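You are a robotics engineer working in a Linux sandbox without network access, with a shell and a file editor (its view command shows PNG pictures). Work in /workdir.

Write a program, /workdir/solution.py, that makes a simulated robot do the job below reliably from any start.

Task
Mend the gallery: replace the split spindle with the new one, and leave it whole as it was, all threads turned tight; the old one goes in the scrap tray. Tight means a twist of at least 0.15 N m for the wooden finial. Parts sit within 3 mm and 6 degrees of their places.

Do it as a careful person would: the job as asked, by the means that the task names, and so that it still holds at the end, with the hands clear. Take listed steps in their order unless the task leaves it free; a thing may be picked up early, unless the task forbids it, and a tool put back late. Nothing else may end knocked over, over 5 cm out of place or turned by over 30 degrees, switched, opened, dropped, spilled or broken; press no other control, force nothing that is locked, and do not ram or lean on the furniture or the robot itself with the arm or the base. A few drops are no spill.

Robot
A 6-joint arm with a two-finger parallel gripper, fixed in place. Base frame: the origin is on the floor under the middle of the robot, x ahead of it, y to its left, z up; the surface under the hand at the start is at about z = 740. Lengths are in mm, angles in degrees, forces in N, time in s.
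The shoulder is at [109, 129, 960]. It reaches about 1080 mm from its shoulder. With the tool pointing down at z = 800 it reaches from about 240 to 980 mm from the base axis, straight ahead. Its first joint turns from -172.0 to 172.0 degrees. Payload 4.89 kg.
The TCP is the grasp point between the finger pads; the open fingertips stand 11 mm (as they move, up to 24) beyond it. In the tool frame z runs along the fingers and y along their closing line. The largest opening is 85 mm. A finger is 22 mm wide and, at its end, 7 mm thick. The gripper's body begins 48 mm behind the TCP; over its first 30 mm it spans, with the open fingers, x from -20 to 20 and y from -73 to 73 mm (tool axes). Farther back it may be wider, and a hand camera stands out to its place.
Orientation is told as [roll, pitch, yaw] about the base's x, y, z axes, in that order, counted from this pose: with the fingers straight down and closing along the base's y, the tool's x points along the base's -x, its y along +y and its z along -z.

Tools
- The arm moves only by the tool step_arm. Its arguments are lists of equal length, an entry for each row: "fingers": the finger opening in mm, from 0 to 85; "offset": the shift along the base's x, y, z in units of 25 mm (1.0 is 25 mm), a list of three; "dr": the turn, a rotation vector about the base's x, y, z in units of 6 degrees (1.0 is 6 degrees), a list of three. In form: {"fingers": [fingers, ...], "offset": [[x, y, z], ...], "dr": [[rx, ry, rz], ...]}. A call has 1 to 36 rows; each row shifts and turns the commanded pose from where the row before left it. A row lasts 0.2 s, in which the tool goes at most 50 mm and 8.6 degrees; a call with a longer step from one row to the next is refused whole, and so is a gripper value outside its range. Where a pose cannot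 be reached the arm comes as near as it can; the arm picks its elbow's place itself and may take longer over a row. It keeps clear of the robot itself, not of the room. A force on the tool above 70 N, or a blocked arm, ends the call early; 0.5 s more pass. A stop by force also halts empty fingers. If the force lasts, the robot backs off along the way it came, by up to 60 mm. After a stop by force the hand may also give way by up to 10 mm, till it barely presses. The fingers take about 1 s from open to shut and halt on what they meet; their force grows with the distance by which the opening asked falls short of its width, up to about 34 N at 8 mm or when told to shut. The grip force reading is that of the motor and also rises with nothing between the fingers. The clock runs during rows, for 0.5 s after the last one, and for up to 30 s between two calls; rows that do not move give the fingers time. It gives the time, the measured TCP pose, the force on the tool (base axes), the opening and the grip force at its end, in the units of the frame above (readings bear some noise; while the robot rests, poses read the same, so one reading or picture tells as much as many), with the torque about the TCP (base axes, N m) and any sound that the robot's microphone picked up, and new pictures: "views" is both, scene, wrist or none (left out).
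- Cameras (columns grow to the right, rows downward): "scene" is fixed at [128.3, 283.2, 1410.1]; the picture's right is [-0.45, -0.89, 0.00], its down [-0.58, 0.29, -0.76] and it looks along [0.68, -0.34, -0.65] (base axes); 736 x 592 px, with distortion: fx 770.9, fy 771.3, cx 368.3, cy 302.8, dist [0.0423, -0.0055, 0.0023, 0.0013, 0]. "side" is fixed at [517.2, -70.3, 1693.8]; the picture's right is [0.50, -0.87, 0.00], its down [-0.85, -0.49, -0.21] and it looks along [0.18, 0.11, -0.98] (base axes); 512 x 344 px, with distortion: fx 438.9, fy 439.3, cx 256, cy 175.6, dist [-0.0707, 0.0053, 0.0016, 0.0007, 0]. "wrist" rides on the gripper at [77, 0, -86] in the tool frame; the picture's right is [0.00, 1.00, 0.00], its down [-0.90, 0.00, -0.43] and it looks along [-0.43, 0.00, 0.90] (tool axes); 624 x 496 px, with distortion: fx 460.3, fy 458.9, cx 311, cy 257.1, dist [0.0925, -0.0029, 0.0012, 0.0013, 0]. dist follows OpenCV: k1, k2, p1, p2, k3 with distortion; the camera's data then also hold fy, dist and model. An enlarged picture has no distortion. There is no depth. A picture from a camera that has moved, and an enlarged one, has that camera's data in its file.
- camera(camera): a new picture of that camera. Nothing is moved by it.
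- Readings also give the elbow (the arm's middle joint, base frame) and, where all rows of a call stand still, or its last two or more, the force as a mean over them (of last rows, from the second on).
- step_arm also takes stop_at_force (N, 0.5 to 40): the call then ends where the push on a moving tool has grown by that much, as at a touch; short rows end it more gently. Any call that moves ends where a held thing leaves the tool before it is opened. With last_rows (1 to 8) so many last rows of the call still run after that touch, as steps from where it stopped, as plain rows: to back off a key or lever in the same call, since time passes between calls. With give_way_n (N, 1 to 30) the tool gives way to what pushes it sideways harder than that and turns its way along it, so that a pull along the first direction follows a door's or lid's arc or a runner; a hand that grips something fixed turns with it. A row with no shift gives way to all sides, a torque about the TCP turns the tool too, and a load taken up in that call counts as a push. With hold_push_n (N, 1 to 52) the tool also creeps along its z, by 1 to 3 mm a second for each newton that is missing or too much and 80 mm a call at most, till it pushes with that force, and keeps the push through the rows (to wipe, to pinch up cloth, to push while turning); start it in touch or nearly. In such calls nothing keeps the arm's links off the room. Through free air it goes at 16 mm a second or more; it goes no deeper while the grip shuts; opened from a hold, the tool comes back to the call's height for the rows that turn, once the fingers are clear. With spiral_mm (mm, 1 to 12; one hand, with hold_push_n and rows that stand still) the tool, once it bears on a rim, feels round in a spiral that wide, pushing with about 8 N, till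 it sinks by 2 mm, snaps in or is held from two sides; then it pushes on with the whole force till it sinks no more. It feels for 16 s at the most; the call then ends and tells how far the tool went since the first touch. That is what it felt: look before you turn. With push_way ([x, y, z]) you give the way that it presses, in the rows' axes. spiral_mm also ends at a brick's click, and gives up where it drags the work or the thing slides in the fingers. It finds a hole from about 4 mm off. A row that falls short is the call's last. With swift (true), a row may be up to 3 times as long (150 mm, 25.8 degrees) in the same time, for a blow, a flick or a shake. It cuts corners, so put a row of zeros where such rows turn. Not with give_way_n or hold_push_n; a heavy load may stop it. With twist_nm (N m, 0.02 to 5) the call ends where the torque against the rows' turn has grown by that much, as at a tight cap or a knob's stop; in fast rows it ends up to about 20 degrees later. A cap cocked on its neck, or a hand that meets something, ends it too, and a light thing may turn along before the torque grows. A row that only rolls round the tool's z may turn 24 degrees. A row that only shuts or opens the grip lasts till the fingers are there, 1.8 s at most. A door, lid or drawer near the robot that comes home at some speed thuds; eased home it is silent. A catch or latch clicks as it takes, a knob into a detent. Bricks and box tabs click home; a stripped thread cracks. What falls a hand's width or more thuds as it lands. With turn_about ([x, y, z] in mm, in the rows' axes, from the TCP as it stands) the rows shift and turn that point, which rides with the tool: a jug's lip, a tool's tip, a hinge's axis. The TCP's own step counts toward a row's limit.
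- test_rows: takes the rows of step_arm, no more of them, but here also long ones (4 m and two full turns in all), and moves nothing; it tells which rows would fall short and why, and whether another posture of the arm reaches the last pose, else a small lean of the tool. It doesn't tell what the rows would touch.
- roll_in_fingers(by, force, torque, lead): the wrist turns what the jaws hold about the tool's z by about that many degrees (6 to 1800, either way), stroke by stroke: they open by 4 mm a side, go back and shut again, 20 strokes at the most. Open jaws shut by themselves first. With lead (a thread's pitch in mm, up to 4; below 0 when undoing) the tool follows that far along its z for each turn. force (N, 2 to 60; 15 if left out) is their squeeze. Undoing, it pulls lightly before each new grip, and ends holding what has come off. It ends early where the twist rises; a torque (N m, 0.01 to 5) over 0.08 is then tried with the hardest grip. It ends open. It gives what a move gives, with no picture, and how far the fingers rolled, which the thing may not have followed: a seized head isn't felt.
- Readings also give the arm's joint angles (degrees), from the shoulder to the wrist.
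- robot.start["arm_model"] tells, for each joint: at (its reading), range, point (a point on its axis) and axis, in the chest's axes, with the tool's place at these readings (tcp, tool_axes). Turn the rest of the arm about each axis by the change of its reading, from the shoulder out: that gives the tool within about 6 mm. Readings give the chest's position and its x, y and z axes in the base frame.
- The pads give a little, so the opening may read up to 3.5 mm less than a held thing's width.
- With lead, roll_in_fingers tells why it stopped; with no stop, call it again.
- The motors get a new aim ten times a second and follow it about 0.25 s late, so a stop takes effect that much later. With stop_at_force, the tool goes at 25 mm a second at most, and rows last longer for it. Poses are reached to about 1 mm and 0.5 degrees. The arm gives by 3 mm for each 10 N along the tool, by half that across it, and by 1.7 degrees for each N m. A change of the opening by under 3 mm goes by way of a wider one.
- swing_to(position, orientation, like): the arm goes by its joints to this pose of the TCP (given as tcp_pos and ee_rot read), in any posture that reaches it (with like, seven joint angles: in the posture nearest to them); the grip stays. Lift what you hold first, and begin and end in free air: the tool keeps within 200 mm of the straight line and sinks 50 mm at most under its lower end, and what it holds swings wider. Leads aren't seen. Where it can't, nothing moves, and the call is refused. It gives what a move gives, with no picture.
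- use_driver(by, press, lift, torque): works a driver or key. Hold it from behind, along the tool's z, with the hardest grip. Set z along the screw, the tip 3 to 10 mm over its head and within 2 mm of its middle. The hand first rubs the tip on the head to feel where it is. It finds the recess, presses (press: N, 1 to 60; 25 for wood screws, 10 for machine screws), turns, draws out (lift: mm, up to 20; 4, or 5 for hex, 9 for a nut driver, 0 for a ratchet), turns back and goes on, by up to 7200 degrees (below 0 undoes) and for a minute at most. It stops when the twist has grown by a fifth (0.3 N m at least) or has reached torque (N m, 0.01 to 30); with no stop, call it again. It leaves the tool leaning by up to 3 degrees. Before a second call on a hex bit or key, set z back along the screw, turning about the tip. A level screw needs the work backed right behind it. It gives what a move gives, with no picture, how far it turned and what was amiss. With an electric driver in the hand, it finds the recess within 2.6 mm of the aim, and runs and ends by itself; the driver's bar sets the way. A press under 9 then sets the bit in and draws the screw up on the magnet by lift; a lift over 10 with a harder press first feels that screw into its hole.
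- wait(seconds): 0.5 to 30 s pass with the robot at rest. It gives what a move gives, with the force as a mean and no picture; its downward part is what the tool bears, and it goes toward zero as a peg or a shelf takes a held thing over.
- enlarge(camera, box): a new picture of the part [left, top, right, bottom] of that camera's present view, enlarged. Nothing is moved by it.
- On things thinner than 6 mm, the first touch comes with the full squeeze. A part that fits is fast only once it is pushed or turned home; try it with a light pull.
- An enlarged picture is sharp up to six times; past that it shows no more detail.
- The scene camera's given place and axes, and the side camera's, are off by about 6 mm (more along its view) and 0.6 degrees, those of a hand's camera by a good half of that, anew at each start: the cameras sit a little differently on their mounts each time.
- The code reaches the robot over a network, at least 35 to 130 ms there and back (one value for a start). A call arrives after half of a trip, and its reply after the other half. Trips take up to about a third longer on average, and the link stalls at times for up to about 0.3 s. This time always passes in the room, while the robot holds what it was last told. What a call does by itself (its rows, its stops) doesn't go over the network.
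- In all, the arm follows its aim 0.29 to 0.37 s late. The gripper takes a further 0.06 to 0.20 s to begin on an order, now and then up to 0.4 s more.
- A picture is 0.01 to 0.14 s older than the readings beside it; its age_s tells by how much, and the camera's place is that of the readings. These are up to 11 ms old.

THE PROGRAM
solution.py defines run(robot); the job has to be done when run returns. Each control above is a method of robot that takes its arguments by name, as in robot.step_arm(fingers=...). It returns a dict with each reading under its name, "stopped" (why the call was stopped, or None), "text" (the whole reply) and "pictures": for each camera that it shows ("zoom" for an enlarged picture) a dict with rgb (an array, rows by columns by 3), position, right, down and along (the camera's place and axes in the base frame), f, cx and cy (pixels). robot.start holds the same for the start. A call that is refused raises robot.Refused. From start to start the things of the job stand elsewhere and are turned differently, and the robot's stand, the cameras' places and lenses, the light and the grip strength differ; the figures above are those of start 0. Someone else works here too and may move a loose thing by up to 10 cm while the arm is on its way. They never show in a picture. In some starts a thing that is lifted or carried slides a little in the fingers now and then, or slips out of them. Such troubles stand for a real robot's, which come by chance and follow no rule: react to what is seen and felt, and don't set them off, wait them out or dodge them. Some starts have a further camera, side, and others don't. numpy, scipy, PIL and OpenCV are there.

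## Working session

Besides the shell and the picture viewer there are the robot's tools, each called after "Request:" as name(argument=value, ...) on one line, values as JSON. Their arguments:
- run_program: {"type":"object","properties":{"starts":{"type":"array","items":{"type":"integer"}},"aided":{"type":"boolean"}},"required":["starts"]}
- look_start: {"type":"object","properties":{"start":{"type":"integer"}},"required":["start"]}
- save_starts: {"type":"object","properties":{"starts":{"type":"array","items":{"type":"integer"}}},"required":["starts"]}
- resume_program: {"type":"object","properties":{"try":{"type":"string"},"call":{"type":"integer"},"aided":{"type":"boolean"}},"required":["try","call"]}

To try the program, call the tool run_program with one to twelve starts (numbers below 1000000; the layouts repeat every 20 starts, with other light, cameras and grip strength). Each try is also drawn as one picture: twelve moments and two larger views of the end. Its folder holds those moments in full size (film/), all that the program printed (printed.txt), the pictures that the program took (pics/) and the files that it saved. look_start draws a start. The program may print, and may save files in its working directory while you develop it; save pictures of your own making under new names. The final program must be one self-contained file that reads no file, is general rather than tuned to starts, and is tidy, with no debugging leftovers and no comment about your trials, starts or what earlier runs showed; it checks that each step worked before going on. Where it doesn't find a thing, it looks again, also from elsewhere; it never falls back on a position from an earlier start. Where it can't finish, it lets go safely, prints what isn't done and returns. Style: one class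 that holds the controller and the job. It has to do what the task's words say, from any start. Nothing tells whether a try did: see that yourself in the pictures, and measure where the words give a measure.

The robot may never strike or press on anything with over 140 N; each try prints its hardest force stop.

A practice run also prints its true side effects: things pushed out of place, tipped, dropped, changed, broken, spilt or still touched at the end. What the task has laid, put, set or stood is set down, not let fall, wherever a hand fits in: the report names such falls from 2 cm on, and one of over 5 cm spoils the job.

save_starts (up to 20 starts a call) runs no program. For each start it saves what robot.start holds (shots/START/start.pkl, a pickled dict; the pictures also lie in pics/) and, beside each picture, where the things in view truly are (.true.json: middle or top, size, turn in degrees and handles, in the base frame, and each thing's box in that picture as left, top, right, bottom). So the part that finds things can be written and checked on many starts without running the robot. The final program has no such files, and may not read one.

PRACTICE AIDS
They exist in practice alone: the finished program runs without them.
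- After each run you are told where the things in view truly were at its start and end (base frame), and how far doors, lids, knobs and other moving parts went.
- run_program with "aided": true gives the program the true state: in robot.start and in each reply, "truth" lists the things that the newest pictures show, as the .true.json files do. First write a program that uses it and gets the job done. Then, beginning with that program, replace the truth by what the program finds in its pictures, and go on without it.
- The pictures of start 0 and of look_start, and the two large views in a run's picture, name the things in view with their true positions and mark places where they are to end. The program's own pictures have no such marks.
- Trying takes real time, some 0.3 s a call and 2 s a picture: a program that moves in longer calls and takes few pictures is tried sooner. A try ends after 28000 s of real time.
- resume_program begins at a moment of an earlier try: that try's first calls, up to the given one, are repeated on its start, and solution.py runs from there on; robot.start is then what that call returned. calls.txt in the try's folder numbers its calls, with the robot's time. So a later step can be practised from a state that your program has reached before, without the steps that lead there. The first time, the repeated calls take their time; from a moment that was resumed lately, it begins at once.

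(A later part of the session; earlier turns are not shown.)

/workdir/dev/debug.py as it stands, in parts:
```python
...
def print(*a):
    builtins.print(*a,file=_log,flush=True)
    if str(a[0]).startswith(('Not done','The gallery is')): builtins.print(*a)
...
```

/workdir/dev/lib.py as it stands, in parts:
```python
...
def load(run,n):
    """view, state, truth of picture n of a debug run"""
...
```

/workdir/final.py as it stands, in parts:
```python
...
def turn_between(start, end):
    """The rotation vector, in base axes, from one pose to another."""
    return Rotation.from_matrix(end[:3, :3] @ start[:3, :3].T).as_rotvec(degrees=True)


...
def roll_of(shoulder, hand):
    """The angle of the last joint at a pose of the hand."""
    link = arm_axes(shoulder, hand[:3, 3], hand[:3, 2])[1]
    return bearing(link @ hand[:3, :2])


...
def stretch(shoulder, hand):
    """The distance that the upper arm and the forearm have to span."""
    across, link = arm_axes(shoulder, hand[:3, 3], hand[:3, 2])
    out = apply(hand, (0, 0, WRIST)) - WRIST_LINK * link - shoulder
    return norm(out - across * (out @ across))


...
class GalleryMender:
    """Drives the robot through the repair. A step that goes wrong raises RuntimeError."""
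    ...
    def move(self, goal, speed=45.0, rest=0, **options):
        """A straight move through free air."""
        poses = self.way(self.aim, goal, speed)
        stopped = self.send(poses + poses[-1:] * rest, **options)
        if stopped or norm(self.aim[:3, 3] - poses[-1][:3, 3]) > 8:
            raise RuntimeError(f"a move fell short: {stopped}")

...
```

```bash
cd /workdir; cat src/e_job.py
```

```text
    # ---- finding things

    def rough_gallery(self):
        """The gallery's place from the fixed cameras, or else from a sweep with the wrist camera."""
        centres, yaws = around((0, 0, TABLE_Z), 1100, 8), np.arange(0, 180, 4)
        for heading in self.heading(self.aim) + np.array([0, 30, -30, 60, -60, 90, -90]):
            self.face(heading)
            frame, quality = max((spot_gallery(view, centres, yaws) for view in [*self.fixed_views(), self.look()]),
                                 key=second)
            if quality > 0.55:
                return frame
        raise RuntimeError("the gallery is not to be seen")

    def survey(self):
        """Find the gallery, calibrate the wrist camera on it and note what stands around."""
        self.fingers = 85.0
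        if self.aim[2, 3] < TABLE_Z + 335:
            self.rise(TABLE_Z + 335 - self.aim[2, 3])
        rough = self.rough_gallery()
        self.face(self.heading(rough @ SURVEY[0]))
        views = []
        for hand in SURVEY:
            if in_reach(self.shoulder, rough @ hand):
                self.move(rough @ hand, rest=1)
                views.append(self.look())
                if len(views) == 1:
                    rough, quality = spot_gallery(views[0], around(rough[:3, 3], 60, 3),
                                                  bearing(rough[:, 0]) + np.arange(-6, 7, 2), leeway=10)
                    if quality < 0.4:
                        raise RuntimeError("the gallery is not where it seemed to be")
        camera = views[0].pose
        gallery, share = fit(views, GALLERY, rough, (10, 10, 3, 0, 0, 2), (24, 12, 6, 3, 2.5),
                             mount_spread=(5, 5, 10, 0.6, 0.6, 0.6))
        if share < 0.7:
            raise RuntimeError("the views of the gallery disagree")
        self.mount = self.mount @ inv(camera) @ views[0].pose
        self.gallery, self.leaflet = gallery, leaflet_room(views[:2], gallery)
        self.take_stock(self.split_slot(views))
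        self.table = self.map_table(views + list(self.views_of([apply(gallery, (250, -100, 0))], 300)))
        self.find_spare(views[:1])
        self.insist_on_tray()
        self.tray_home = self.tray[:3, 3]

    def spindle_shades(self, views):
        """How light each slot's spindle is, compared with the others."""
        shades = []
        for x in SLOTS:
            points = apply(self.gallery, lattice((x - 3.5, x + 3.5), [0], SLOT_Z + np.r_[26:44:2, 66:74:2]))
            values = np.concatenate([sample(np.where(view.hidden, np.nan, view.light), project(view, points), np.nan)
                                     for view in views if view.pose[2, 2] > -0.6])
            shades.append(np.nanmedian(values))
        return np.array(shades) - np.median(shades)

    def split_slot(self, views):
        shades = self.spindle_shades(views)
        if not shades.min() < -0.4:
            raise RuntimeError("no spindle looks split")
        return SLOTS[shades.argmin()]

    def take_stock(self, slot):
        """Put the parts that will be handled on record, and what stays fixed."""
        gallery = self.gallery
        self.finials = [new_part(f"{side} finial", FINIAL_KIND, gallery @ pose((x, 0, FINIAL_Z)))
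                        for side, x in zip(("left", "right"), POSTS)]
        self.rail = new_part("hand rail", RAIL_KIND, gallery @ pose((0, 0, RAIL_Z)))
        self.old = new_part("split spindle", SPINDLE_KIND, gallery @ pose((slot, 0, SLOT_Z)), dark=True)
        self.new = new_part("new spindle", SPINDLE_KIND, self.old.home)
        self.new.state = "lost"
        self.parts = self.finials + [self.rail, self.old, self.new]
        sound = [placed(SPINDLE, pose((x, 0, SLOT_Z))) for x in SLOTS if x != slot]
        self.fixed_wood = placed(FRAME + sum(sound, []), gallery)
        bodies, pegs = [shape[:-3] for shape in sound], [shape[-2:] for shape in sound]
        self.fixtures = [bounds(shape, gallery) for shape in bodies + pegs + [
            block((-156, 156), (-42, 42), (0, 10)), block((-146, 146), (-19, 19), (0, 30)),
            *(block((x - 11, x + 11), (-11, 11), (0, RAIL_Z)) for x in POSTS),
            *(block((x - 3, x + 3), (-3, 3), (0, STUD_TOP)) for x in POSTS)]]

    def map_table(self, views):
        """The outline of the table: what is seen of it in front of the gallery, carried on to the back."""
        xs, ys = np.arange(-400, 600, 5.0), np.arange(-400, 60, 5.0)
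        points = apply(self.gallery, lattice(xs, ys, [0]))
        bare = np.any([sample(bare_table(view, self.gallery), project(view, points)) > 0.9
                       for view in views if view.pose[2, 2] < -0.7], 0).reshape(len(xs), len(ys))
        wide = cv2.morphologyEx(bare.astype(np.uint8), cv2.MORPH_OPEN, np.ones((8, 8), np.uint8))
        if wide.sum() < 200:
            raise RuntimeError("no free table is to be seen")
        front = points[wide.ravel() > 0]
        return cv2.convexHull(np.vstack([front, front + 250 * self.gallery[:3, 1]])[:, :2].astype(np.float32))

    def on_table(self, points):
        """How far within the outline of the table all the points lie."""
        return min(cv2.pointPolygonTest(self.table, point[:2].tolist(), True) for point in points)

    def find_spare(self, views):
        self.locate(self.new, views)
        x, y, z = self.new.pose[:3, 3]
        if tilt_of(self.new.pose) < 12:
            self.fixtures.append(bounds(block((-28, 28), (-28, 28), (0, z - TABLE_Z + TENON)),
                                        pose((x, y, TABLE_Z), bearing(self.gallery[:, 0]))))

    def tray_places(self):
        """Where to look for the tray, and from how high: where it was, where it seems to be, everywhere."""
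        if self.tray is not None:
            yield self.tray[:3, 3], 190
        for view in self.fixed_views():
            yield spot_tray(view, self.gallery)[0][:3, 3], 260
        for point in self.sweep(self.hand()[:3, 3]):
            yield point, 260

    def find_tray(self):
        """Bring the tray's pose up to date; True if it was seen."""
        for point, height in self.tray_places():
            for _ in range(3):
                view = next(self.views_of([point], height), None)
                if view is None:
                    break
                if self.held is not None:
                    view.hidden |= grown(silhouette(view, self.held.shape, self.held.pose), 8)
                frame, quality = spot_tray(view, self.gallery)
                if quality < 0.42:
                    break
                if norm(frame[:3, 3] - point) < 30:
                    self.tray = frame
                    return True
                point = frame[:3, 3]
        return False

    def insist_on_tray(self):
        if not self.find_tray():
            raise RuntimeError("the scrap tray is not to be seen")

    def locate(self, part, seen=()):
        """Find a loose part: at its last known place first, then all over the work place.

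        Where that fails, it may lie at a place on record for another part, so those are checked.
        """
        last = apply(part.pose, part.middle)
        others = self.wood_around(part)
        on_end = part.shape is RAIL and abs(part.pose[2, 0]) > 0.9
        if part.state == "loose" and (on_end or self.measure(part, part.pose, others)):
            return
        if not seen and norm((part.pose - part.home)[:2, 3]) < 40 and self.measure(part, part.home, others):
            return
        part.state, unlikely = "lost", []
        for view in chain(seen, self.views_of([last] + self.sweep(last), 290)):
            for quality, guess in spot(view_for(part, view), part, others)[:3]:
                centre = [apply(guess, part.middle)]
                if self.on_table(centre) < -15 or distance(centre, [self.leaflet]) == 0:
                    unlikely.append((quality, guess))
                elif self.measure(part, guess, others):
                    return
        if any(self.measure(part, guess, others) for _, guess in sorted(unlikely, key=first)[:-5:-1]):
            return
        for other in self.parts:
            if other.state == "loose" and not self.measure(other, other.pose, self.wood_around(other)):
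                other.state = "lost"
        raise RuntimeError(f"the {part.name} is not to be seen")

    def judge(self, part, views, start, others):
        """How well a part fits the views when it starts from a pose and has to rest on something, and where."""
        corners = corners_of(part.shape)
        for _ in range(3):
            frame, share = fit(views, part.shape, start, (8, 8, 8, 8, 8, 8), (14, 8, 4, 2.5), others)
            if share > 0.9 or norm(apply(frame, corners) - apply(start, corners), axis=1).max() < 10:
                break
            start = frame
        cover = np.median([overlap(view, part.shape, frame, others) for view in views])
        lowest = apply(frame, np.vstack(part.shape))[:, 2].min() - TABLE_Z
        borne = lowest < 12 or distance(apply(frame, part.filling), self.obstacles(but=part)) < 8
        return min(share, cover + 0.2) * (borne and lowest > -6), frame

    def measure(self, part, guess, others):
        """Fit a part to views from above a guess; True if it is there."""
        views = [view_for(part, view) for view in self.views_of([apply(guess, part.middle)], 200, TRIPOD)]
        if len(views) < 2:
            return False
        starts = [guess] + [frame for view in views[1:] for _, frame in spot(view, part, others)[:1]]
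        quality, frame = best = max((self.judge(part, views, start, others) for start in starts), key=first)
        if quality < 0.97:
            heading = bearing(frame[:, 0 if part.shape is RAIL else 2])
            starts = [shifted(posture, apply(frame, part.middle) * (1, 1, 0)) for posture in postures(part, heading)]
            quality, frame = max(best, *(self.judge(part, views, start, others) for start in starts), key=first)
        if quality < 0.72:
            return False
        if tilt_of(frame) < 5:
            frame = fit(views, part.shape, pose(frame[:3, 3], bearing(frame[:, 0])), (3, 3, 2, 0, 0, 2),
                        (3, 2.5), others)[0]
        if part.shape is RAIL:
            face_up, face_down = sorted((frame, frame @ pose((0, 0, 14), roll=180)), key=tilt_of)
            depths = np.array([hole_depth(view, face_up, x) for view in views for x in SLOTS])
            frame = face_down if np.sum(depths > 0.3) > np.sum(depths < 0.3) else face_up
            frame = frame @ pose(yaw=180 * (frame[:3, 0] @ part.pose[:3, 0] < 0))
        part.pose, part.state = frame, "loose"
        return True

    # ---- taking and setting down

    def come_down(self, part, hand, width, play=PLAY):
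        """Bring the open fingers round a part, the last stretch by feel, and see that it is still there.

        A part that seemed gone, but was then measured at the same place, is taken to be there.
        A pose that the hand is kept from stays on record as blocked.
        """
        self.span = width
        self.set_fingers(width + play)
        self.travel(backed(hand, 45), rest=1)
        place = apply(part.pose, part.middle)
        unsure = part.state == "loose" and norm(place - part.missed_at) > 4
        gone = unsure and overlap(view_for(part, self.look()), part.shape, part.pose, self.wood_around(part)) < 0.5
        if not gone:
            self.move(backed(hand, 25), 10)
            self.blocked.append(hand)
            self.move(hand, 5, stop_at_force=8)
            self.blocked.pop()
        if unsure and not gone and part.shape is RAIL and tilt_of(part.pose) < 12 and place[2] < TABLE_Z + 50:
            view = self.look()
            gone = any(max(hole_depth(view, part.pose, x + off) for off in (-2, 0, 2)) < 0.27 for x in POSTS)
        if gone:
            part.state, part.missed_at = "lost", place
            raise RuntimeError(f"the {part.name} has been moved")

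    def close_on(self, part):
        self.set_fingers(0)
        if self.reading["grasp_force"] < 15:
            self.set_fingers(0)
        if abs(self.reading["opening"] - self.span) > 3.5:
            self.open_fingers()
            raise RuntimeError(f"the fingers missed the {part.name}")

    def hold(self, part, hand):
        self.held, self.in_hand, part.state = part, inv(hand), "held"

    def best_grip(self, part):
        """The most useful way to take a part that has room, and the fingers' play; None if there is none."""
        boxes = self.obstacles(but=part)
        for ways, play in product(grips(part, part.pose), (PLAY, TIGHT_PLAY)):
            best = (2.0, None)
            for frame, grip in ways:
                gap = self.clearance(frame @ grip.hand, grip.width + play, boxes)
                if gap > best[0] and self.clearance(frame @ grip.hand, grip.width, boxes, backs=[0]) > 0:
                    best = (gap, (frame, grip, play))
                if best[0] > 6:
                    break
            if best[1] is not None:
                return best[1]
        return None

    def pick(self, part, frame, grip, play):
        self.come_down(part, frame @ grip.hand, grip.width, play)
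        self.close_on(part)
        felt = (inv(frame @ grip.hand) @ self.hand())[:3, 3]
        self.hold(part, grip.hand @ pose(felt * (1, 0, 1)))
        if part.shape is RAIL and norm(frame[:3, 3] - part.home[:3, 3]) < 25:
            self.rise(STUD_TOP - RAIL_Z + 12, 2, give_way_n=1.5, stop_at_force=15)
        else:
            self.move(backed(self.aim, TENON + 5 if part.shape is SPINDLE else 25), 4, stop_at_force=15)

    def stroke(self, hand, depth, shift, lift=0):
        """Lower the shut fingers to a pose and on by feel, lift them off what they met, and push."""
        self.set_fingers(0)
        self.travel(shifted(hand, 25 * UP))
        if self.touch(25 + depth, 2, 1.5) and lift:
            self.rise(lift, 3)
        self.send(self.way(self.aim, shifted(self.aim, shift), 3), stop_at_force=12)
        self.move(shifted(self.aim, -2 * shift / norm(shift)), 3)
        self.rise(40, 8)

    def ways_out(self, part, boxes):
        """Level shifts that would bring a part into the open, each after the room that it gains."""
        filling = apply(part.pose, part.filling)
        room = distance(filling, boxes)
        for heading in bearing(self.gallery[:, 0]) + np.arange(0, 360, 15):
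            way = pose(yaw=heading)[:3, 0]
            gain, length = max((min(2 * distance(filling + length / 2 * way, boxes),
                                    distance(filling + length * way, boxes)) - room, length)
                               for length in (10, 16, 23, 30, 45))
            if gain > 2 and self.on_table(apply(part.pose, corners_of(part.shape)) + 2 * length * way) > 0:
                yield gain, length * way

    def draw_out(self, part):
        """Draw a part out of a tight place with the tip of the shut fingers, from behind it or from on top."""
        boxes, options = self.obstacles(but=part), []
< truncated lines 283-365 >
...on a free bit of table."""
        taken = list(keep_free)
        if part is not self.rail and self.rail.state == "placed" and self.new.state != "placed":
            grip = next(grips(self.rail, self.rail.pose))[0][1]
            kept = self.parking_place(self.rail, grip.hand, grip.width + PLAY, [])
            if kept is not None:
                taken += [bounds(block((-132, 132), (-20, 20), (0, 14)), kept),
                          bounds(block((-70, 0), (-50, 50), (0, 14)), kept)]
        for _ in range(4):
            frame = self.parking_place(part, inv(self.in_hand), self.span + PLAY, taken)
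            if frame is None:
                break
            self.travel(shifted(frame @ inv(self.in_hand), 40 * UP), rest=1)
            self.check_grip()
            hand = frame @ inv(self.in_hand)
            self.move(shifted(hand, 35 * UP), 15)
            if self.touch(55, 3) and self.hand()[2, 3] < hand[2, 3] + 16:
                return self.let_go()
            self.rise(hand[2, 3] + 50 - self.aim[2, 3])
            taken.append(bounds(part.shape, frame))
        raise RuntimeError(f"there is no place to set the {part.name} down")

    def make_room(self, part):
        """Shift the tray or set aside a loose part if it hems this one in, or else draw this one out."""
        points = apply(part.pose, part.filling)
        if self.push_tray(part):
            return
        for other in self.parts:
            gap = distance(points, [bounds(other.shape, other.pose)])
            if other is not part and other.state == "loose" and gap < 35:
                self.locate(other)
                way = self.best_grip(other)
                if way is not None:
                    self.pick(other, *way)
                    self.park(other, [bounds([corners_of(part.shape) + by for by in (-40, 40)], part.pose)])
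                    return
        self.draw_out(part)

    def held_well(self, part):
        """Whether the present grip lets a part go where it belongs."""
        grip = inv(self.in_hand)
        if part.shape is FINIAL:
            return tilt_of(grip) < 3 and norm(grip[:2, 3]) < 1.5 and grip[2, 3] < 33
        if part.shape is RAIL:
            return tilt_of(grip) < 8 and abs(grip[0, 3]) < 70
        return 35 < tilt_of(grip) < 145 if part.dark else tilt_of(grip) < 55 and grip[2, 3] > 70

    def fetch(self, part):
        """Get a part into the hand; if need be, set it down and take it anew till it is held well."""
        if self.held is not None and self.held is not part:
            self.park(self.held)
        for _ in range(8):
            if part.state != "held":
                self.find_tray()
                if part.state == "placed" and part.shape is FINIAL:
                    return self.unscrew(part)
                if part.state != "placed":
                    self.locate(part)
                way = self.best_grip(part)
                if way is None:
                    self.make_room(part)
                    continue
                self.pick(part, *way)
                self.check_grip()
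            if self.held_well(part):
                return None
            self.park(part)
        raise RuntimeError(f"the {part.name} can't be taken the right way")

    # ---- the threads

    def over_post(self, finial, height, roll):
        return hand_at(self.shoulder, finial.home[:3, 3] + height * UP, UP, roll)

    def comes_free(self):
        """Pull lightly on the gripped finial; if the thread holds it, go back."""
        start = self.aim.copy()
        for lift in (3, 2, 2, 3):
            self.send([shifted(self.aim, lift * UP)] * 3)
            if self.force()[2] < -3.5:
                self.move(start, 5)
                return False
        return True

    def strong_roll(self, **options):
        reply = self.robot.roll_in_fingers(**options)
        self.fingers = float(np.clip(reply["opening"], 0, 85))
        self.note(reply, 0.5, np.ones(6, bool))
        return reply["stopped"] or ""

    def unscrew(self, finial):
        """Undo a finial stroke by stroke until it comes free in the hand; a hard grip breaks it loose."""
        height = 29 + THREAD_TURNS * THREAD_PITCH
        start = self.over_post(finial, height, STROKE / 2)
        self.come_down(finial, start, finial.width)
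        turns = 0.0
        for _ in range(14):
            self.close_on(finial)
            before = self.hand()[2, 3]
            self.roll(STROKE)
            followed = self.hand()[2, 3] - before > 0.4 * THREAD_PITCH
            if self.comes_free():
                self.hold(finial, pose((0, 0, 29)))
                return self.rise(12, 6)
            turns += followed * STROKE / 360
            self.open_fingers()
            if turns == 0:
                self.roll(-STROKE / 2)
                self.strong_roll(by=-60, force=60, lead=-THREAD_PITCH)
                self.open_fingers()
                self.move(start)
            else:
                self.roll(-STROKE)
        raise RuntimeError(f"the {finial.name} doesn't come off")

    def lower_on_stud(self, finial):
        """Bring the held finial down on its stud; False if none is felt. It must not have shifted in the fingers."""
        self.move(self.over_post(finial, inv(self.in_hand)[2, 3] + STUD_TOP - FINIAL_Z + 14, -STROKE / 2), 4)
        felt = self.touch(20, 4)
        sunk = finial.pose[2, 3] - TABLE_Z - STUD_TOP
        if sunk > 4:
            self.in_hand = shifted(self.in_hand, -sunk * UP)
            raise RuntimeError(f"the {finial.name} has shifted in the fingers")
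        return felt

    def start_thread(self, finial):
        """Set the held finial on its stud and turn it until the thread holds it."""
        self.travel(self.over_post(finial, inv(self.in_hand)[2, 3] + STUD_TOP - FINIAL_Z + 22, -STROKE / 2), rest=1)
        self.check_grip()
        if not self.held_well(finial):
            raise RuntimeError(f"the {finial.name} has shifted in the fingers")
        for spiral in (3, 4, 5):
            if not self.lower_on_stud(finial):
                break
            self.press(6, spiral)
            self.roll(-STROKE + 20, 20, hold_push_n=5)
            if not self.comes_free():
                self.held, finial.state, finial.pose = None, "placed", finial.home
                return
            self.rise(8, 4)
        self.rise(15, 4)
        self.park(finial)
        raise RuntimeError(f"the thread of the {finial.name} doesn't catch")

    def run_down(self, finial):
        """Turn a finial down its stud, stroke by stroke, until the twist rises."""
        start = self.over_post(finial, 29 + THREAD_TURNS * THREAD_PITCH, -STROKE / 2)
        for _ in range(10):
            self.open_fingers()
            self.roll(roll_of(self.shoulder, self.aim) + STROKE / 2)
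            if norm(self.aim[:3, 3] - start[:3, 3]) > 0.3:
                self.move(start, 2)
            self.close_on(finial)
            if self.roll(-STROKE, twist_nm=0.08):
                return

    def tighten(self, finial):
        """Turn a finial down, and on with the hardest grip; True if it stood the twist three times running."""
        self.run_down(finial)
        self.open_fingers()
        self.roll(roll_of(self.shoulder, self.aim))
        for _ in range(3):
            self.move(self.over_post(finial, 30, 0), 3)
            if "twist" not in self.strong_roll(by=360, force=20, torque=TIGHT, lead=THREAD_PITCH):
                return False
        return True

    def screw_on(self, finial):
        self.fetch(finial)
        self.start_thread(finial)
        if not any(self.tighten(finial) for _ in range(3)):
            raise RuntimeError(f"the {finial.name} doesn't come tight")
        self.set_fingers(40)
        self.rise(45, 15)
        self.check_home(finial)

    # ---- the steps

    def front_views(self, xs):
        return [self.look_from(self.gallery @ pose((x, -100, 150), 90, -45)) for x in xs]

    def check_home(self, part):
        """See that a part sits in its place in the gallery."""
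        x = apply(inv(self.gallery), part.home[:3, 3])[0]
        views = self.front_views((-70, 70) if part.shape is RAIL else (x - 40, x + 40))
        frame, share = fit(views, part.shape, part.home, (3, 3, 4, 0, 3, 0), (12, 6, 3, 2.5),
                           self.wood_around(part), self.gallery)
        corners = corners_of(part.shape)
        off = apply(frame, corners) - apply(part.home, corners)
        if share < 0.5 or norm(off, axis=1).max() > 3 or off[:, 2].max() > 1.5:
            if part.shape is not FINIAL:
                part.state = "lost"
            raise RuntimeError(f"the {part.name} doesn't sit in its place")
        part.pose, part.state = part.home, "placed"

    def take_off(self, part):
        self.fetch(part)
        self.park(part)

    def in_tray(self, part):
        self.locate(part)
        self.insist_on_tray()
        return np.all(np.abs(apply(inv(self.tray) @ part.pose, [(0, 0, 0), (0, 0, 92)])) < TRAY_SIZE)

    def scrap(self, part):
        """Lay the split spindle in the tray, unless it is seen to lie there."""
        if part.state == "loose" and self.in_tray(part):
            return
        self.fetch(part)
        self.insist_on_tray()
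        grip, boxes = inv(self.in_hand), self.obstacles()
        front, options = bearing(-self.gallery[:, 1]), []
        for turn in (-90, 90):
            for skew in (0, 12, -12, 24, -24):
                for back in (0, 10, -10):
                    for pitch in (90, 75, 105):
                        yaw = bearing(self.tray[:, 0]) + turn + skew
                        frame = pose(self.tray[:3, 3], yaw, pitch) @ pose((0, 0, -46 - back))
                        low = apply(frame, part.filling)[:, 2].min()
                        frame = shifted(frame, (TABLE_Z + TRAY_FLOOR + 5 - low) * UP)
                        gap = self.clearance(frame @ grip, self.span + PLAY, boxes)
                        options.append((min(gap, 12) - abs(wrap(yaw - front)) / 90 - abs(90 - pitch) / 3, gap, frame))
        _, gap, frame = max(options, key=first)
        if gap <= 0:
            raise RuntimeError("there is no room to reach into the tray")
        self.travel(shifted(frame @ grip, 45 * UP))
        self.move(shifted(frame @ grip, 25 * UP), 10)
        if not self.touch(40, 3) or self.hand()[2, 3] > (frame @ grip)[2, 3] + 8:
            raise RuntimeError("the tray's floor is not where it was seen")
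        self.let_go()
        if not self.in_tray(part):
            raise RuntimeError("the split spindle isn't in the tray")

    def take_out(self, part):
        """Scrap the split spindle; once it is out of its hole, the repair can go on even if that fails."""
        self.attempt(f"lay the {part.name} in the tray", self.scrap, part)
        if norm((part.pose - part.home)[:3, 3]) < 5:
            raise RuntimeError(f"the {part.name} is still in its place")

    def set_in(self, part, spiral):
        """Lower the held part into its place by feel; True if it went all the way, else it is lifted again."""
        grip, boxes = inv(self.in_hand), self.obstacles(but=part)
        depth, turns = (TENON, SPINDLE_TURNS) if part.shape is SPINDLE else (STUD_TOP - RAIL_Z, (0, 180))
        frame = next((frame for frame in (part.home @ pose(yaw=turn) for turn in turns)
                      if in_reach(self.shoulder, frame @ grip)
                      and distance(hand_points(self.shoulder, frame @ grip, self.span + PLAY), boxes) > 0), None)
        if frame is None:
            raise RuntimeError(f"there is no room to set the {part.name} in")
        self.travel(shifted(frame @ grip, (depth + 25) * UP), rest=1)
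        self.check_grip()
        hand = frame @ inv(self.in_hand)
        self.move(shifted(hand, (depth + 12) * UP), 4)
        self.touch(depth + 20, 5)
        for _ in range(2):
            if self.hand()[2, 3] > hand[2, 3] + 3:
                self.press(8, spiral)
        off = (self.hand() - hand)[:3, 3]
        if off[2] < 4 and norm(off[:2]) < spiral + 2:
            self.send([self.aim] * 5, hold_push_n=6, push_way=[0, 0, -1])
            return True
        self.rise(depth + 25 - off[2], 4)
        return False

    def put_home(self, part):
        """Set the new spindle in its hole, or the hand rail on its studs."""
        for spiral in (3, 5, 7):
            self.fetch(part)
            if self.set_in(part, spiral):
                self.let_go()
                return self.check_home(part)
        self.park(part)
        raise RuntimeError(f"the {part.name} doesn't go in")

    # ---- the whole

    def back_off(self):
        """After a trouble: free the fingers if they carry nothing, and go up a little."""
        try:
            if self.held is None:
                self.set_fingers(min(max(self.reading["opening"] + 12, 26), 85))
            if self.aim[2, 3] < TABLE_Z + 200:
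                self.rise(40, 5, stop_at_force=20)
        except self.troubles as trouble:
            print(f"Trying to back off: {trouble}")

    def attempt(self, name, step, *arguments):
        """Try a step a few times; True once it worked."""
        for _ in range(5):
            try:
                step(*arguments)
                return True
            except self.troubles as trouble:
                print(f"Trying to {name}: {trouble}")
                self.back_off()
        return False

    def withdraw(self):
        """Set down what is still held, and take the hand clear."""
        if self.held is not None:
            self.attempt("empty the hand", self.park, self.held)
        if self.held is not None:
            self.touch(self.aim[2, 3] - TABLE_Z, 3)
            self.let_go()
        self.look_from(self.gallery @ SURVEY[0])

    def mend(self):
        """Do the steps in order. Each of the chain needs the one before; the last ones don't."""
        if not self.attempt("find the things", self.survey):
            print("Not done: nothing was changed, as the things weren't found.")
            return
        chain_of_steps = [(f"take off the {part.name}", self.take_off, part) for part in self.finials + [self.rail]]
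        chain_of_steps += [("take out the split spindle", self.take_out, self.old),
                           ("set the new spindle in", self.put_home, self.new),
                           ("put the hand rail back", self.put_home, self.rail)]
        last_steps = [(f"screw on the {part.name}", self.screw_on, part) for part in self.finials]
        last_steps += [("have the split spindle in the tray", self.scrap, self.old)]
        while chain_of_steps and self.attempt(*chain_of_steps[0]):
            chain_of_steps.pop(0)
        undone = chain_of_steps + [step for step in last_steps if chain_of_steps or not self.attempt(*step)]
        self.attempt("withdraw", self.withdraw)
        print("Not done: " + "; ".join(step[0] for step in undone) if undone else "The gallery is mended.")


def run(robot):
    GalleryMender(robot).mend()
```

```bash
cd /workdir; sed -n 280,368p src/e_job.py; ls runs/051_start1015; sed -n 415,490p runs/051_start1015/calls.txt | cut -c1-260; cat build.sh; ls dev
```

```text
    def draw_out(self, part):
        """Draw a part out of a tight place with the tip of the shut fingers, from behind it or from on top."""
        boxes, options = self.obstacles(but=part), []
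        tips = list(product((True, False), (0, 12, 25, 40), ((0, 11), (180, 11), (90, 7), (-90, 7))))
        for gain, shift in self.ways_out(part, boxes):
            ahead = pose(apply(part.pose, part.middle), bearing(shift))
            local = apply(inv(ahead) @ part.pose, part.filling)
            rear, _, top = np.abs(local[np.abs(local[:, 1]) < 12]).max(0)
            for behind, lean, (turn, half) in tips:
                edge = (-rear - 3, 0, top - 4) if behind else (7, 0, top - 1)
                hand = ahead @ pose(edge, pitch=lean) @ pose((-half, 0, fingertip(0)), turn)
                if all(self.clearance(shifted(hand, by), 0, boxes) > 1 for by in (STILL, shift)):
                    options.append((min(gain, 30) + 12 * behind - lean / 6, hand, top - 4, shift, 3 * behind))
        if not options:
            raise RuntimeError(f"there is no room to take the {part.name}")
        self.stroke(*max(options, key=first)[1:])

    def push_tray(self, part):
        """Push the tray a little away from a part, from inside; True if there was room for that."""
        points, box = apply(part.pose, part.filling), [bounds(TRAY, self.tray)]
        if distance(points, box) > 20 or distance([apply(part.pose, part.middle)], box) == 0:
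            return False
        boxes, options = self.obstacles(tray=False), []
        for side, length, turn in product(range(4), (35, 22), (90, -90, 0, 180)):
            ahead, reach, across = self.tray @ pose(yaw=90 * side), TRAY_SIZE[side % 2], TRAY_SIZE[1 - side % 2]
            shift = length * ahead[:3, 0]
            moved = shifted(self.tray, shift)
            gain = distance(points, [bounds(TRAY, moved)]) - distance(points, box)
            swept = apply(ahead, solid((reach + 4, reach + length), (-across, across), (2, 26), 8))
            hand = ahead @ pose((reach - 11 - (7 if turn % 180 else 11), 0, 14 + fingertip(0)), turn)
            push = shift + 2 * ahead[:3, 0]
            if (gain > 5 and norm(moved[:3, 3] - self.tray_home) < TRAY_LEEWAY and self.on_table([moved[:3, 3]]) > 30
                    and distance(swept, boxes) > 1
                    and all(self.clearance(shifted(hand, by), 0, boxes) > 3 for by in (STILL, push))):
                options.append((gain + turn % 180 / 90, hand, 0, push))
        if options:
            self.stroke(*max(options, key=first)[1:])
        return bool(options)

    def check_grip(self):
        """See whether the held part has clearly sunk or tipped between the fingers, and allow for it."""
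        part, hand = self.held, self.hand()
        spread = (0, 1, 6, 0, 4, 0) if part.shape is RAIL else (1.5, 1, 6, 0, 3, 0)
        frame, share = fit([view_for(part, self.look())], part.shape, part.pose, spread, (16, 8, 4, 3),
                           self.wood_around(part), hand)
        ends = apply(frame, corners_of(part.shape)) - apply(part.pose, corners_of(part.shape))
        if share > 0.6 and (ends[:, 2].mean() < -3 or norm(ends, axis=1).max() > (5 if share > 0.95 else 10)):
            part.pose, self.in_hand = frame, inv(hand) @ frame

    def let_go(self):
        part, self.held = self.held, None
        part.state = "loose"
        self.open_fingers()
        self.rise(45, 12)

    def parking_place(self, part, grip, opening, taken):
        """The best pose at which a part can rest in front of the gallery and be taken again, or None."""
        facing, home = bearing(self.gallery[:, 0]), apply(inv(self.gallery), part.home[:3, 3])
        rest = next((rest for rest in part.rests if tilt_of(resting(part, 0, *rest) @ grip) < MOST_LEAN - 3), (0, 0))
        if part.shape is RAIL:
            facing += 180 * round(wrap(bearing(part.pose[:, 0]) - facing) / 180)
            turns = [(turn, abs(turn) / (4 if rest[0] else 1)) for turn in range(-180, 180, 10)]
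        else:
            turns = [((-90 if rest[0] else 90) + turn, abs(turn) / 9) for turn in range(-180, 180, 45)]
        spots = lattice(np.arange(-160, 400, 10), np.arange(-180, -50, 10), [0])
        costs = np.abs(spots[:, 0] - home[0]) / 2 + np.abs(spots[:, 1] - (-80 if part.shape is RAIL else -130))
        ranked = sorted((cost + extra, k, turn) for k, cost in enumerate(costs) for turn, extra in turns)
        frames = {turn: resting(part, facing + turn, *rest) for turn, _ in turns}
        corners, boxes = corners_of(part.shape), self.obstacles(but=part)
        taken = taken + boxes + [bounds(block(*((-size, size) for size in TRAY_SIZE)), self.tray)]
        best = (0, None)
        for _, k, turn in ranked:
            frame = shifted(frames[turn], apply(self.gallery, spots[k]) * (1, 1, 0))
            room = self.on_table(apply(frame, corners)) + (6 if part.shape is RAIL else -11)
            if room > best[0]:
                room = min(room, distance(apply(frame, part.filling), taken))
            if room > best[0]:
                room = min(room, 1.4 * self.clearance(shifted(frame @ grip, 2 * UP), opening, boxes, sink=8))
            if room > 14 and any(self.clearance(spun @ again.hand, opening, boxes, laden=False) > 8
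                                 for spun, again in next(grips(part, frame))[:4]):
                return frame
            best = max(best, (min(room, 14), frame), key=first)
        return best[1]

    def park(self, part, keep_free=()):
        """Set the held part down on a free bit of table."""
        taken = list(keep_free)
        if part is not self.rail and self.rail.state == "placed" and self.new.state != "placed":
            grip = next(grips(self.rail, self.rail.pose))[0][1]
calls.txt
film
film.png
pics
printed.txt
solution.py
415 772.8 s camera
416 773.9 s step_arm
417 776.3 s step_arm
418 776.4 s camera
419 777.9 s step_arm
420 779.9 s step_arm
421 779.9 s camera
422 781.4 s step_arm
423 781.4 s camera
424 782.9 s step_arm
425 782.9 s camera
426 785.5 s step_arm
427 789.8 s step_arm
428 790.8 s step_arm
429 792.1 s step_arm
430 794.7 s step_arm
431 798.9 s step_arm
432 800.3 s step_arm
433 800.3 s camera
434 802.3 s step_arm
435 804.5 s step_arm
436 804.5 s camera
437 806.2 s step_arm
438 806.2 s camera
439 807.7 s step_arm
440 807.7 s camera
441 810.4 s step_arm
442 814.5 s step_arm
443 815.8 s step_arm
444 818.4 s step_arm
445 822.4 s step_arm
446 823.8 s step_arm
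447 823.9 s camera
448 825.5 s step_arm
449 827.7 s step_arm
450 827.8 s camera
451 829.4 s step_arm
452 829.5 s camera
453 830.9 s step_arm
454 831.0 s camera
455 834.0 s step_arm
456 838.0 s step_arm
457 839.4 s step_arm
458 841.0 s step_arm
459 845.0 s step_arm
460 846.2 s step_arm
461 846.2 s camera
462 847.9 s step_arm
463 850.1 s step_arm
464 850.2 s camera
465 851.8 s step_arm
466 851.9 s camera
467 853.3 s step_arm
468 853.4 s camera
469 856.4 s step_arm
470 860.5 s step_arm
471 861.6 s step_arm
472 863.1 s step_arm
473 864.0 s step_arm
474 865.1 s step_arm
475 866.0 s step_arm
476 867.0 s step_arm
477 868.0 s step_arm
478 869.0 s step_arm
479 870.0 s step_arm
480 871.0 s step_arm
481 872.0 s step_arm
482 873.0 s step_arm
483 874.0 s step_arm
484 875.6 s step_arm
485 879.2 s step_arm
486 879.2 s camera
#!/bin/sh
cd /workdir
cat src/[a-z]_*.py > final.py
if [ "$1" = debug ]; then cat final.py dev/debug.py $2 > solution.py; else cp final.py solution.py; fi
python -m py_compile solution.py && python -m pyflakes final.py 2>/dev/null; wc -l final.py
base.py
col.py
debug.py
e1.py
e10.py
e2.py
e3.py
e4.py
e5.py
e6.py
e7.py
e8.py
e9.py
ev.sh
exp_tight.py
exp_tight2.py
f.sh
g.sh
inject.py
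inject2.py
iv.sh
lib.py
mont.py
rect.py
resume.py
resume.txt
src_017
src_021
src_025
src_028
src_032
src_039
src_050
sub.py
t1.py
t2.py
t3.py
t4.py
t5.py
t6.py
t7.py
t8.py
t9.py
t_case.py
t_grip.py
t_hand.py
t_leaf.py
t_meas.py
t_nom.py
t_plan.py
t_start.py
t_tray.py
t_tray_show.py
tq.py
track.py
x1.py
```

```bash
cd /workdir; cat dev/debug.py; cat dev/resume.py; cat dev/resume.txt | head; cat dev/t_plan.py; ls runs/051_start1015/pics | tail -30
```

```text
# ---- development hooks
import pickle, time, traceback, builtins
_log=open('log.txt','w')
def print(*a):
    builtins.print(*a,file=_log,flush=True)
    if str(a[0]).startswith(('Not done','The gallery is')): builtins.print(*a)
np.set_printoptions(suppress=True, precision=1, linewidth=200)
def _loc(m,T):
    if m.gallery is None: return T[:3,3].round(1)
    L=inv(m.gallery)@T
    return f"{L[:3,3].round(1)} y{bearing(L[:,0]):.1f} t{tilt_of(L):.1f}"
def _wrap(name,show=None):
    f=getattr(GalleryMender,name)
    def g(m,*a,**k):
        d=getattr(m,'_d',0); m._d=d+1
        nm=[getattr(x,'name',x if isinstance(x,(int,float,str)) else '') for x in a]
        t=time.process_time()
        try:
            r=f(m,*a,**k)
        except Exception as e:
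            print(' '*d+f"!{name}{nm} t={m.reading['time']} call={getattr(m,'_n',0)} hand={_loc(m,m.hand())} o={m.reading['opening']} F={m.force()} {e!r}"); raise
        finally: m._d=d
        print(' '*d+f"{name}{nm} t={m.reading['time']} call={getattr(m,'_n',0)} hand={_loc(m,m.hand())} o={m.reading['opening']} F={m.force()} r={str(r)[:60] if r is not None else ''} {show(m,*a) if show else ''} cpu={time.process_time()-t:.1f}")
        return r
    setattr(GalleryMender,name,g)
_pp=lambda m,p=None,*a: f"pose={_loc(m,(p or m.held).pose)} {(p or m.held).state}"
for n in 'make_room draw_out touch press comes_free strong_roll let_go unscrew start_thread screw_on scrap put_home set_in park'.split(): _wrap(n)
for n in 'measure locate pick check_home check_grip'.split(): _wrap(n,_pp)
_wrap('find_tray',lambda m:_loc(m,m.tray))
_wrap('survey',lambda m:f"G={m.gallery[:3,3]} {bearing(m.gallery[:,0]):.2f} mount={m.mount[:3,3]} table={apply(inv(m.gallery),np.c_[m.table[:,0],np.full(len(m.table),740)]).min(0)}")
_roll=GalleryMender.roll
def roll(m,by,*a,**k):
    z=m.hand()[2,3]; r=_roll(m,by,*a,**k)
    if m.fingers==0: print(f"     roll {by:.0f} dz={m.hand()[2,3]-z:.1f} F={m.force()} T={m.reading['ft_torque'][2]} j6={m.reading['joint angles'][6]} {(r or '')[:60]}")
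    return r
GalleryMender.roll=roll
_fit=fit
def fit(views,shape,start,spread,*a,**k):
    r=_fit(views,shape,start,spread,*a,**k)
    if len(views)>1 or (a and a[0][0]==16): print(f"      fit share={r[1]:.2f} moved={apply(r[0],middle(shape))-apply(start,middle(shape))} turn={turn_between(start,r[0])}")
    return r
_hd=hole_depth
def hole_depth(v,r,x):
    d=_hd(v,r,x)
    if d==d: print(f"      hole {x} {d:.2f}")
    return d
class _Robot:
    def __init__(s,r): s._r=r; s.start=r.start; s.Refused=r.Refused; s.m=None; s.k=0; s.truth=None
    def __getattr__(s,n):
        f=getattr(s._r,n)
        def g(**k):
            s.m._n=getattr(s.m,'_n',0)+1
            r=f(**k)
            if n=='camera':
                m=s.m; p=dict(r['pictures'][k['camera']]); rgb=p.pop('rgb')
                name=f"v{m._n:03d}"; cv2.imwrite(name+'.png',rgb[:,:,::-1])
                st={a:b for a,b in vars(m).items() if a!='robot'}
                st=dict(st,parts=[dict(vars(q),shape=None,filling=None) for q in m.parts],held=m.held and m.held.name,finials=None,rail=None,old=None,new=None,fixed_wood=None)
                pickle.dump((p,k['camera'],st,r.get('truth')),open(name+'.pkl','wb'))
                if r.get('truth') and m.held is not None:
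                    c=apply(m.held.pose,middle(m.held.shape))
                    T=[t for t in r['truth'] if 'centre' in t and norm(np.array(t['centre'])-c)<20]
                    for t in T: print('      held truth',t['name'],(np.array(t['centre'])-c)@m.hand()[:3,:3],t['tilt'],round(tilt_of(m.held.pose)))
            elif r.get('stopped') and 'as much as was asked' not in r['stopped']: print('      STOP',n,r['stopped'][:150])
            if 'sound' in r or 'heard' in r.get('text',''): print('      SOUND',[l for l in r['text'].split('\n') if 'sound' in l or 'heard' in l])
            return r
        return g
def run(robot):
    r=_Robot(robot); r.m=GalleryMender(r); r.m.mend()


# ---- resume hook (practice only)
import re as _re
def run(robot):
    RUN,N,STEP,ONLY=open('/workdir/dev/resume.txt').read().strip().split('|')
    p,cam,st,tr=pickle.load(open(f'/workdir/runs/{RUN}/v{int(N):03d}.pkl','rb'))
    r=_Robot(robot); m=GalleryMender.__new__(GalleryMender); m.__dict__.update(st); m.robot=r; r.m=m; m._d=0
    old=m.fixtures; m.take_stock(-36); m.fixtures+=[b for b in old if abs(b.high[0]-28)<.01]
    for q,d in zip(m.parts,st['parts']): q.pose,q.state=d['pose'],d['state']
    m.held=next((q for q in m.parts if q.name==st['held']),None)
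    if getattr(m,'tray_home',None) is None: m.tray_home=m.tray[:3,3]
    r.start=dict(robot.start,pictures=dict(wrist=0,scene=0))
    att=GalleryMender.attempt; on=[0]
    def attempt(m,name,step,*a):
        if name==STEP: on[0]=1
        if not on[0] or on[0]==2 and name!='Withdraw': return True
        ok=att(m,name,step,*a); print(f"STEP {name} {ok}")
        if name==ONLY: on[0]=2
        return ok
    GalleryMender.attempt=attempt
    m.mend()
022_start409|311|take off the hand rail|take off the hand rail
import sys,re; sys.path.insert(0,'/workdir/dev')
from lib import *
import warnings; warnings.simplefilter('ignore')
def plan(m,p):
    s=''
    if getattr(m,'tray_home',None) is None: m.tray_home=m.tray[:3,3]
    for k in range(8):
        t=time.time(); w=m.best_grip(p)
        if w is None:
            rec=[]; m.stroke=lambda h,d,sh,l=0:rec.append((h,sh,l))
            if S.distance(S.apply(p.pose,p.filling),[S.bounds(S.TRAY,m.tray)])<20 and m.push_tray(p):
                sh=rec[0][1]; sh=sh*(1-2/S.norm(sh)); m.tray=S.shifted(m.tray,sh); s+=f" tray({(sh@m.gallery[:3,:3])[:2].round()})"; continue
            near=[o for o in m.parts if o is not p and o.state=='loose' and S.distance(S.apply(p.pose,p.filling),[S.bounds(o.shape,o.pose)])<35 and m.best_grip(o)]
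            if near:
                o=near[0]; f,g,_=m.best_grip(o); m.hold(o,g.hand)
                fr=m.parking_place(o,g.hand,g.width+13,[S.bounds([S.corners_of(p.shape)+b for b in (-40,40)],p.pose)]); m.held=None
                if fr is None: s+=' NO ASIDE'; break
                o.pose=fr; o.state='loose'; s+=f' aside({o.name})'; continue
            try: m.draw_out(p)
            except RuntimeError: s+=' NO DRAW'; break
            h,sh,l=rec[0]
            s+=f" draw({'behind' if l else 'top'} t{S.tilt_of(h):.0f} way{(sh@m.gallery[:3,:3])[:2].round(0)} {time.time()-t:.0f}s)"; p.pose=S.shifted(p.pose,sh); continue
        f,g,pl=w; m.hold(p,g.hand); m.span=g.width; p.pose=f; s+=f" grip(t{S.tilt_of(f@g.hand):.0f} rel{S.tilt_of(g.hand):.0f} w{g.width:.0f}{' tight' if pl<13 else ''})"
        if m.held_well(p): s+=' OK'; break
        fr=m.parking_place(p,g.hand,g.width+13,[])
        if fr is None: s+=' NO PARK'; break
        p.pose=fr; p.state='loose'; m.held=None; s+=f" park({S.apply(S.inv(m.gallery)@fr,p.middle)[:2].round(0)} t{S.tilt_of(fr):.0f} {time.time()-t:.0f}s)"
    return s.replace('. ',' ').replace('.]',']')
def one(e):
    from t_meas import views,true_of
    run,name,a,b,tr,fo=e
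    try:
        V=views(run,a,b)[-3:]; m=mender(V[-1][1]); p=[q for q in m.parts if q.name==name][0]
        T=[t for v in V for t in v[2] or [] if t['name']=='scrap tray' and 'centre' in t]
        if T: m.tray=S.pose(T[0]['centre'][:2]+[740],T[0]['yaw'])
        c=S.apply(m.gallery,[float(x) for x in re.search(r'\[(.*)\]',fo)[1].split()])
        t=min(true_of(m,name,V),key=lambda t:S.norm(np.array(t['centre'])-c),default=dict(centre=c,tilt=-1))
        vs=[S.view_for(p,v[0]) for v in V]; oth=m.wood_around(p)
        g=S.spot(vs[2],p,oth)+S.spot(vs[0],p,oth); g=min(g,key=lambda g:S.norm(S.apply(g[1],p.middle)-c))[1] if g else p.home
        if S.norm(c-S.apply(p.home,p.middle))<5: g=p.home
        m.views_of=lambda *a:[v[0] for v in V]
        ok=m.measure(p,g,oth); e=S.norm(S.apply(p.pose,p.middle)-t['centre'])
        s=plan(m,p) if ok else 'NOT FOUND'
    except Exception as x: return f'{run} {name} {a} {x!r}'
    if e>2.5 or 'tight' in s or 'tray' in s or 'draw' in s or 'OK' not in s or abs(t['tilt']-S.tilt_of(p.pose))>5 and t['tilt']>0 and 0: return f"{run[:3]}_{run[-3:]} {name} {a} {t['tilt']} e{e:.1f} {s}"
if __name__=='__main__':
  from t_meas import events
  from multiprocessing import Pool
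  E=[e for r in sys.argv[1].split(',') for e in events(r) if len(sys.argv)<3 or re.search(sys.argv[2],e[0]+e[1])]
  print(len(E)); cv2.setNumThreads(1)
  with Pool(2) as P:
    for r in P.imap(one,E):
        if r: print(r,flush=True)
474_wrist.json
474_wrist.png
476_wrist.json
476_wrist.png
484_wrist.json
484_wrist.png
487_wrist.json
487_wrist.png
489_wrist.json
489_wrist.png
491_wrist.json
491_wrist.png
499_wrist.json
499_wrist.png
502_wrist.json
502_wrist.png
504_wrist.json
504_wrist.png
506_wrist.json
506_wrist.png
513_wrist.json
513_wrist.png
516_wrist.json
516_wrist.png
518_wrist.json
518_wrist.png
520_wrist.json
520_wrist.png
539_wrist.json
539_wrist.png
```

```bash
cd /workdir; cat > dev/short.py <<'EOF'


_move=GalleryMender.move
def move(m,goal,*a,**k):
    start=m.aim.copy(); j0=m.reading['joint angles']
    try: return _move(m,goal,*a,**k)
    except RuntimeError as e:
        if 'fell short' in str(e):
            print('SHORT from',start[:3,3],'j',j0,'goal',goal[:3,3],Rotation.from_matrix(goal[:3,:3]).as_euler('xyz',degrees=True),'stretch',stretch(m.shoulder,goal),'roll',roll_of(m.shoulder,goal))
            print(m.reading['text'])
            try:
                print(m.robot.test_rows(fingers=[m.fingers],offset=[((goal-m.aim)[:3,3]/25).tolist()],dr=[(turn_between(m.aim,goal)/6).tolist()])['text'])
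            except Exception as x: print(repr(x))
        raise
GalleryMender.move=move
EOF
./build.sh debug dev/short.py; python - <<'EOF'
import pickle,glob
import numpy as np
d=pickle.load(open(sorted(glob.glob('/workdir/shots/*/start.pkl'))[0],'rb'))
print(d['arm_model'])
EOF
```

```text
1587 final.py
{'at': [-20.96, -0.4, 0.0, 100.83, 100.42, 90.0, -20.95], 'range': [[-170.0, 170.0], [-95.0, 112.0], [0.0, 0.0], [2.0, 164.0], [-66.0, 273.0], [-170.0, 170.0], [-175.0, 175.0]], 'point': [[60.0, 0.0, 0.0], [109.4, 128.9, 0.0], [109.4, 128.9, 0.0], [59.7, 7.6, 425.0], [419.7, -130.3, 354.0], [465.2, -11.7, 354.0], [558.5, -47.5, 254.0]], 'axis': [[0.0, 0.0, 1.0], [0.3577, 0.9338, 0.0], [0.0, 0.0, 0.0], [0.3577, 0.9338, 0.0], [-0.3577, -0.9338, 0.0], [-0.9338, 0.3577, 0.0001], [-0.0001, 0.0, -1.0]], 'slides': [False, False, False, False, False, False, False], 'tcp': [558.5, -47.5, 112.0], 'tool_axes': [[-1.0, 0.0001, 0.0001], [0.0001, 1.0, 0.0], [-0.0001, 0.0, -1.0]]}
```

Request:
run_program(starts=[1015])

```text
start 1015: the program ran to its end; ended at 807 s after 419 calls; force stops 0; side effects: none; picture: runs/052_start1015/film.png
truly, at the start (base frame, mm): spindle middle [359.0, -639.0, 803.0], turned -135.0 degrees; spindle middle [336.0, -491.0, 794.0], turned -135.0 degrees; spindle middle [308.0, -689.0, 803.0], turned -135.0 degrees; spindle middle [282.0, -715.0, 803.0], turned -135.0 degrees; spindle middle [257.0, -740.0, 803.0], turned -135.0 degrees; gallery hand rail middle [308.0, -689.0, 848.0], turned -135.0 degrees; wooden finial middle [385.0, -612.0, 875.0], turned -135.0 degrees; wooden finial middle [230.0, -767.0, 875.0], turned -135.0 degrees; split spindle middle [333.0, -664.0, 803.0], turned -135.0 degrees;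 scrap tray top [88.0, -810.0, 744.0], turned -135.0 degrees; gallery leaflet middle [430.0, -865.0, 873.0], turned -123.0 degrees
truly, at the end (base frame, mm): spindle middle [358.0, -639.0, 803.0], turned -135.0 degrees; spindle middle [333.0, -664.0, 803.0], turned -135.0 degrees; spindle middle [308.0, -690.0, 803.0], turned -135.0 degrees; spindle middle [282.0, -715.0, 803.0], turned -135.0 degrees; spindle middle [257.0, -740.0, 803.0], turned -135.0 degrees; gallery hand rail middle [307.0, -690.0, 848.0], turned -135.0 degrees; wooden finial middle [385.0, -612.0, 875.0], turned 17.0 degrees; wooden finial middle [230.0, -767.0, 875.0], turned 16.0 degrees; split spindle middle [85.0, -812.0, 751.0], turned 44.0 degrees; scrap tray top [89.0, -811.0, 744.0], turned -135.0 degrees; scrap tray middle [89.0, -811.0, 753.0], turned -135.0 degrees; gallery leaflet middle [430.0, -865.0, 873.0], turned -123.0 degrees
The gallery is mended.
```

```bash
cd /workdir; cat > solution.py <<'EOF'
def run(robot):
    print(robot.start['text'])
    for off in ([0,0,-1],[0,0,1],[0,-1,0],[0,1,0],[1,0,0],[-1,0,0]):
        print(off, robot.test_rows(fingers=[36],offset=[off],dr=[[0,0,0]])['text'])
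EOF
```

```text
(no output)
```

Request:
resume_program(try="051_start1015", call=428)

```text
start 1015: the program ran to its end; ended at 823 s after 6 calls; force stops 1, the hardest at 71 N; side effects: none; picture: runs/053_start1015/film.png
truly, at the start (base frame, mm): spindle middle [359.0, -639.0, 803.0], turned -135.0 degrees; spindle middle [336.0, -491.0, 794.0], turned -135.0 degrees; spindle middle [308.0, -689.0, 803.0], turned -135.0 degrees; spindle middle [282.0, -715.0, 803.0], turned -135.0 degrees; spindle middle [257.0, -740.0, 803.0], turned -135.0 degrees; gallery hand rail middle [308.0, -689.0, 848.0], turned -135.0 degrees; wooden finial middle [385.0, -612.0, 875.0], turned -135.0 degrees; wooden finial middle [230.0, -767.0, 875.0], turned -135.0 degrees; split spindle middle [333.0, -664.0, 803.0], turned -135.0 degrees; scrap tray top [88.0, -810.0, 744.0], turned -135.0 degrees; gallery leaflet middle [430.0, -865.0, 873.0], turned -123.0 degrees
truly, at the end (base frame, mm): spindle middle [358.0, -638.0, 803.0], turned -135.0 degrees; spindle middle [333.0, -664.0, 803.0], turned -133.0 degrees; spindle middle [308.0, -689.0, 803.0], turned -135.0 degrees; spindle middle [282.0, -715.0, 803.0], turned -135.0 degrees; spindle middle [257.0, -740.0, 803.0], turned -135.0 degrees; gallery hand rail middle [356.0, -739.0, 747.0], turned -131.0 degrees; wooden finial middle [267.0, -530.0, 760.0], turned -105.0 degrees; wooden finial middle [121.0, -655.0, 760.0], turned -88.0 degrees; split spindle middle [83.0, -816.0, 751.0], turned 44.0 degrees; scrap tray top [89.0, -810.0, 744.0], turned -135.0 degrees; scrap tray middle [89.0, -810.0, 753.0], turned -135.0 degrees; gallery leaflet middle [431.0, -866.0, 873.0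], turned -123.0 degrees
time: 822.5
tcp_pos: [88.4, -612.1, 931.9]
ee_rot: [32.2, -3.3, -128.7]
force: [-0.5, -0.7, 1.2]
ft_torque: [0.04, -0.01, 0.02]
opening: 37.1
grasp_force: 0.1
joint angles: [-111.8, 15.7, 0.0, 115.1, 144.2, 60.3, 19.5]
elbow: [23.1, -108.2, 1370.5]
out of reach, approached as far as the arm can: row 1 (row 1: the arm would meet the robot's body; short by 17.0 mm and 8.0 degrees)
joints allow a turn about the tool's z of: [150.0, -190.0]
chest position: [0.1, 0.1, 959.9]
chest axes: [[1.0, 0.0, 0.0], [0.0, 1.0, 0.0], [0.0, 0.0, 1.0]]
stops so far: 1, the hardest at 71 N
[0, 0, -1] would fall short: row 1 (row 1: the arm would meet the robot's body; short by 24.0 mm and 0.0 degrees; no clear posture reaches the last pose from here; it does with the tool turned by [9.0, 12.0, -1.0] degrees about the base axes)
[0, 0, 1] every row is in reach
[0, -1, 0] would fall short: row 1 (row 1: the arm would meet the robot's body; short by 25.0 mm and 0.0 degrees; no clear posture reaches the last pose from here; it does with the tool turned by [9.0, 12.0, -1.0] degrees about the base axes)
[0, 1, 0] every row is in reach
[1, 0, 0] every row is in reach
[-1, 0, 0] would fall short: row 1 (row 1: the arm would meet the robot's body; short by 25.0 mm and 0.0 degrees; no clear posture reaches the last pose from here; it does with the tool turned by [9.0, 12.0, -1.0] degrees about the base axes)
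```

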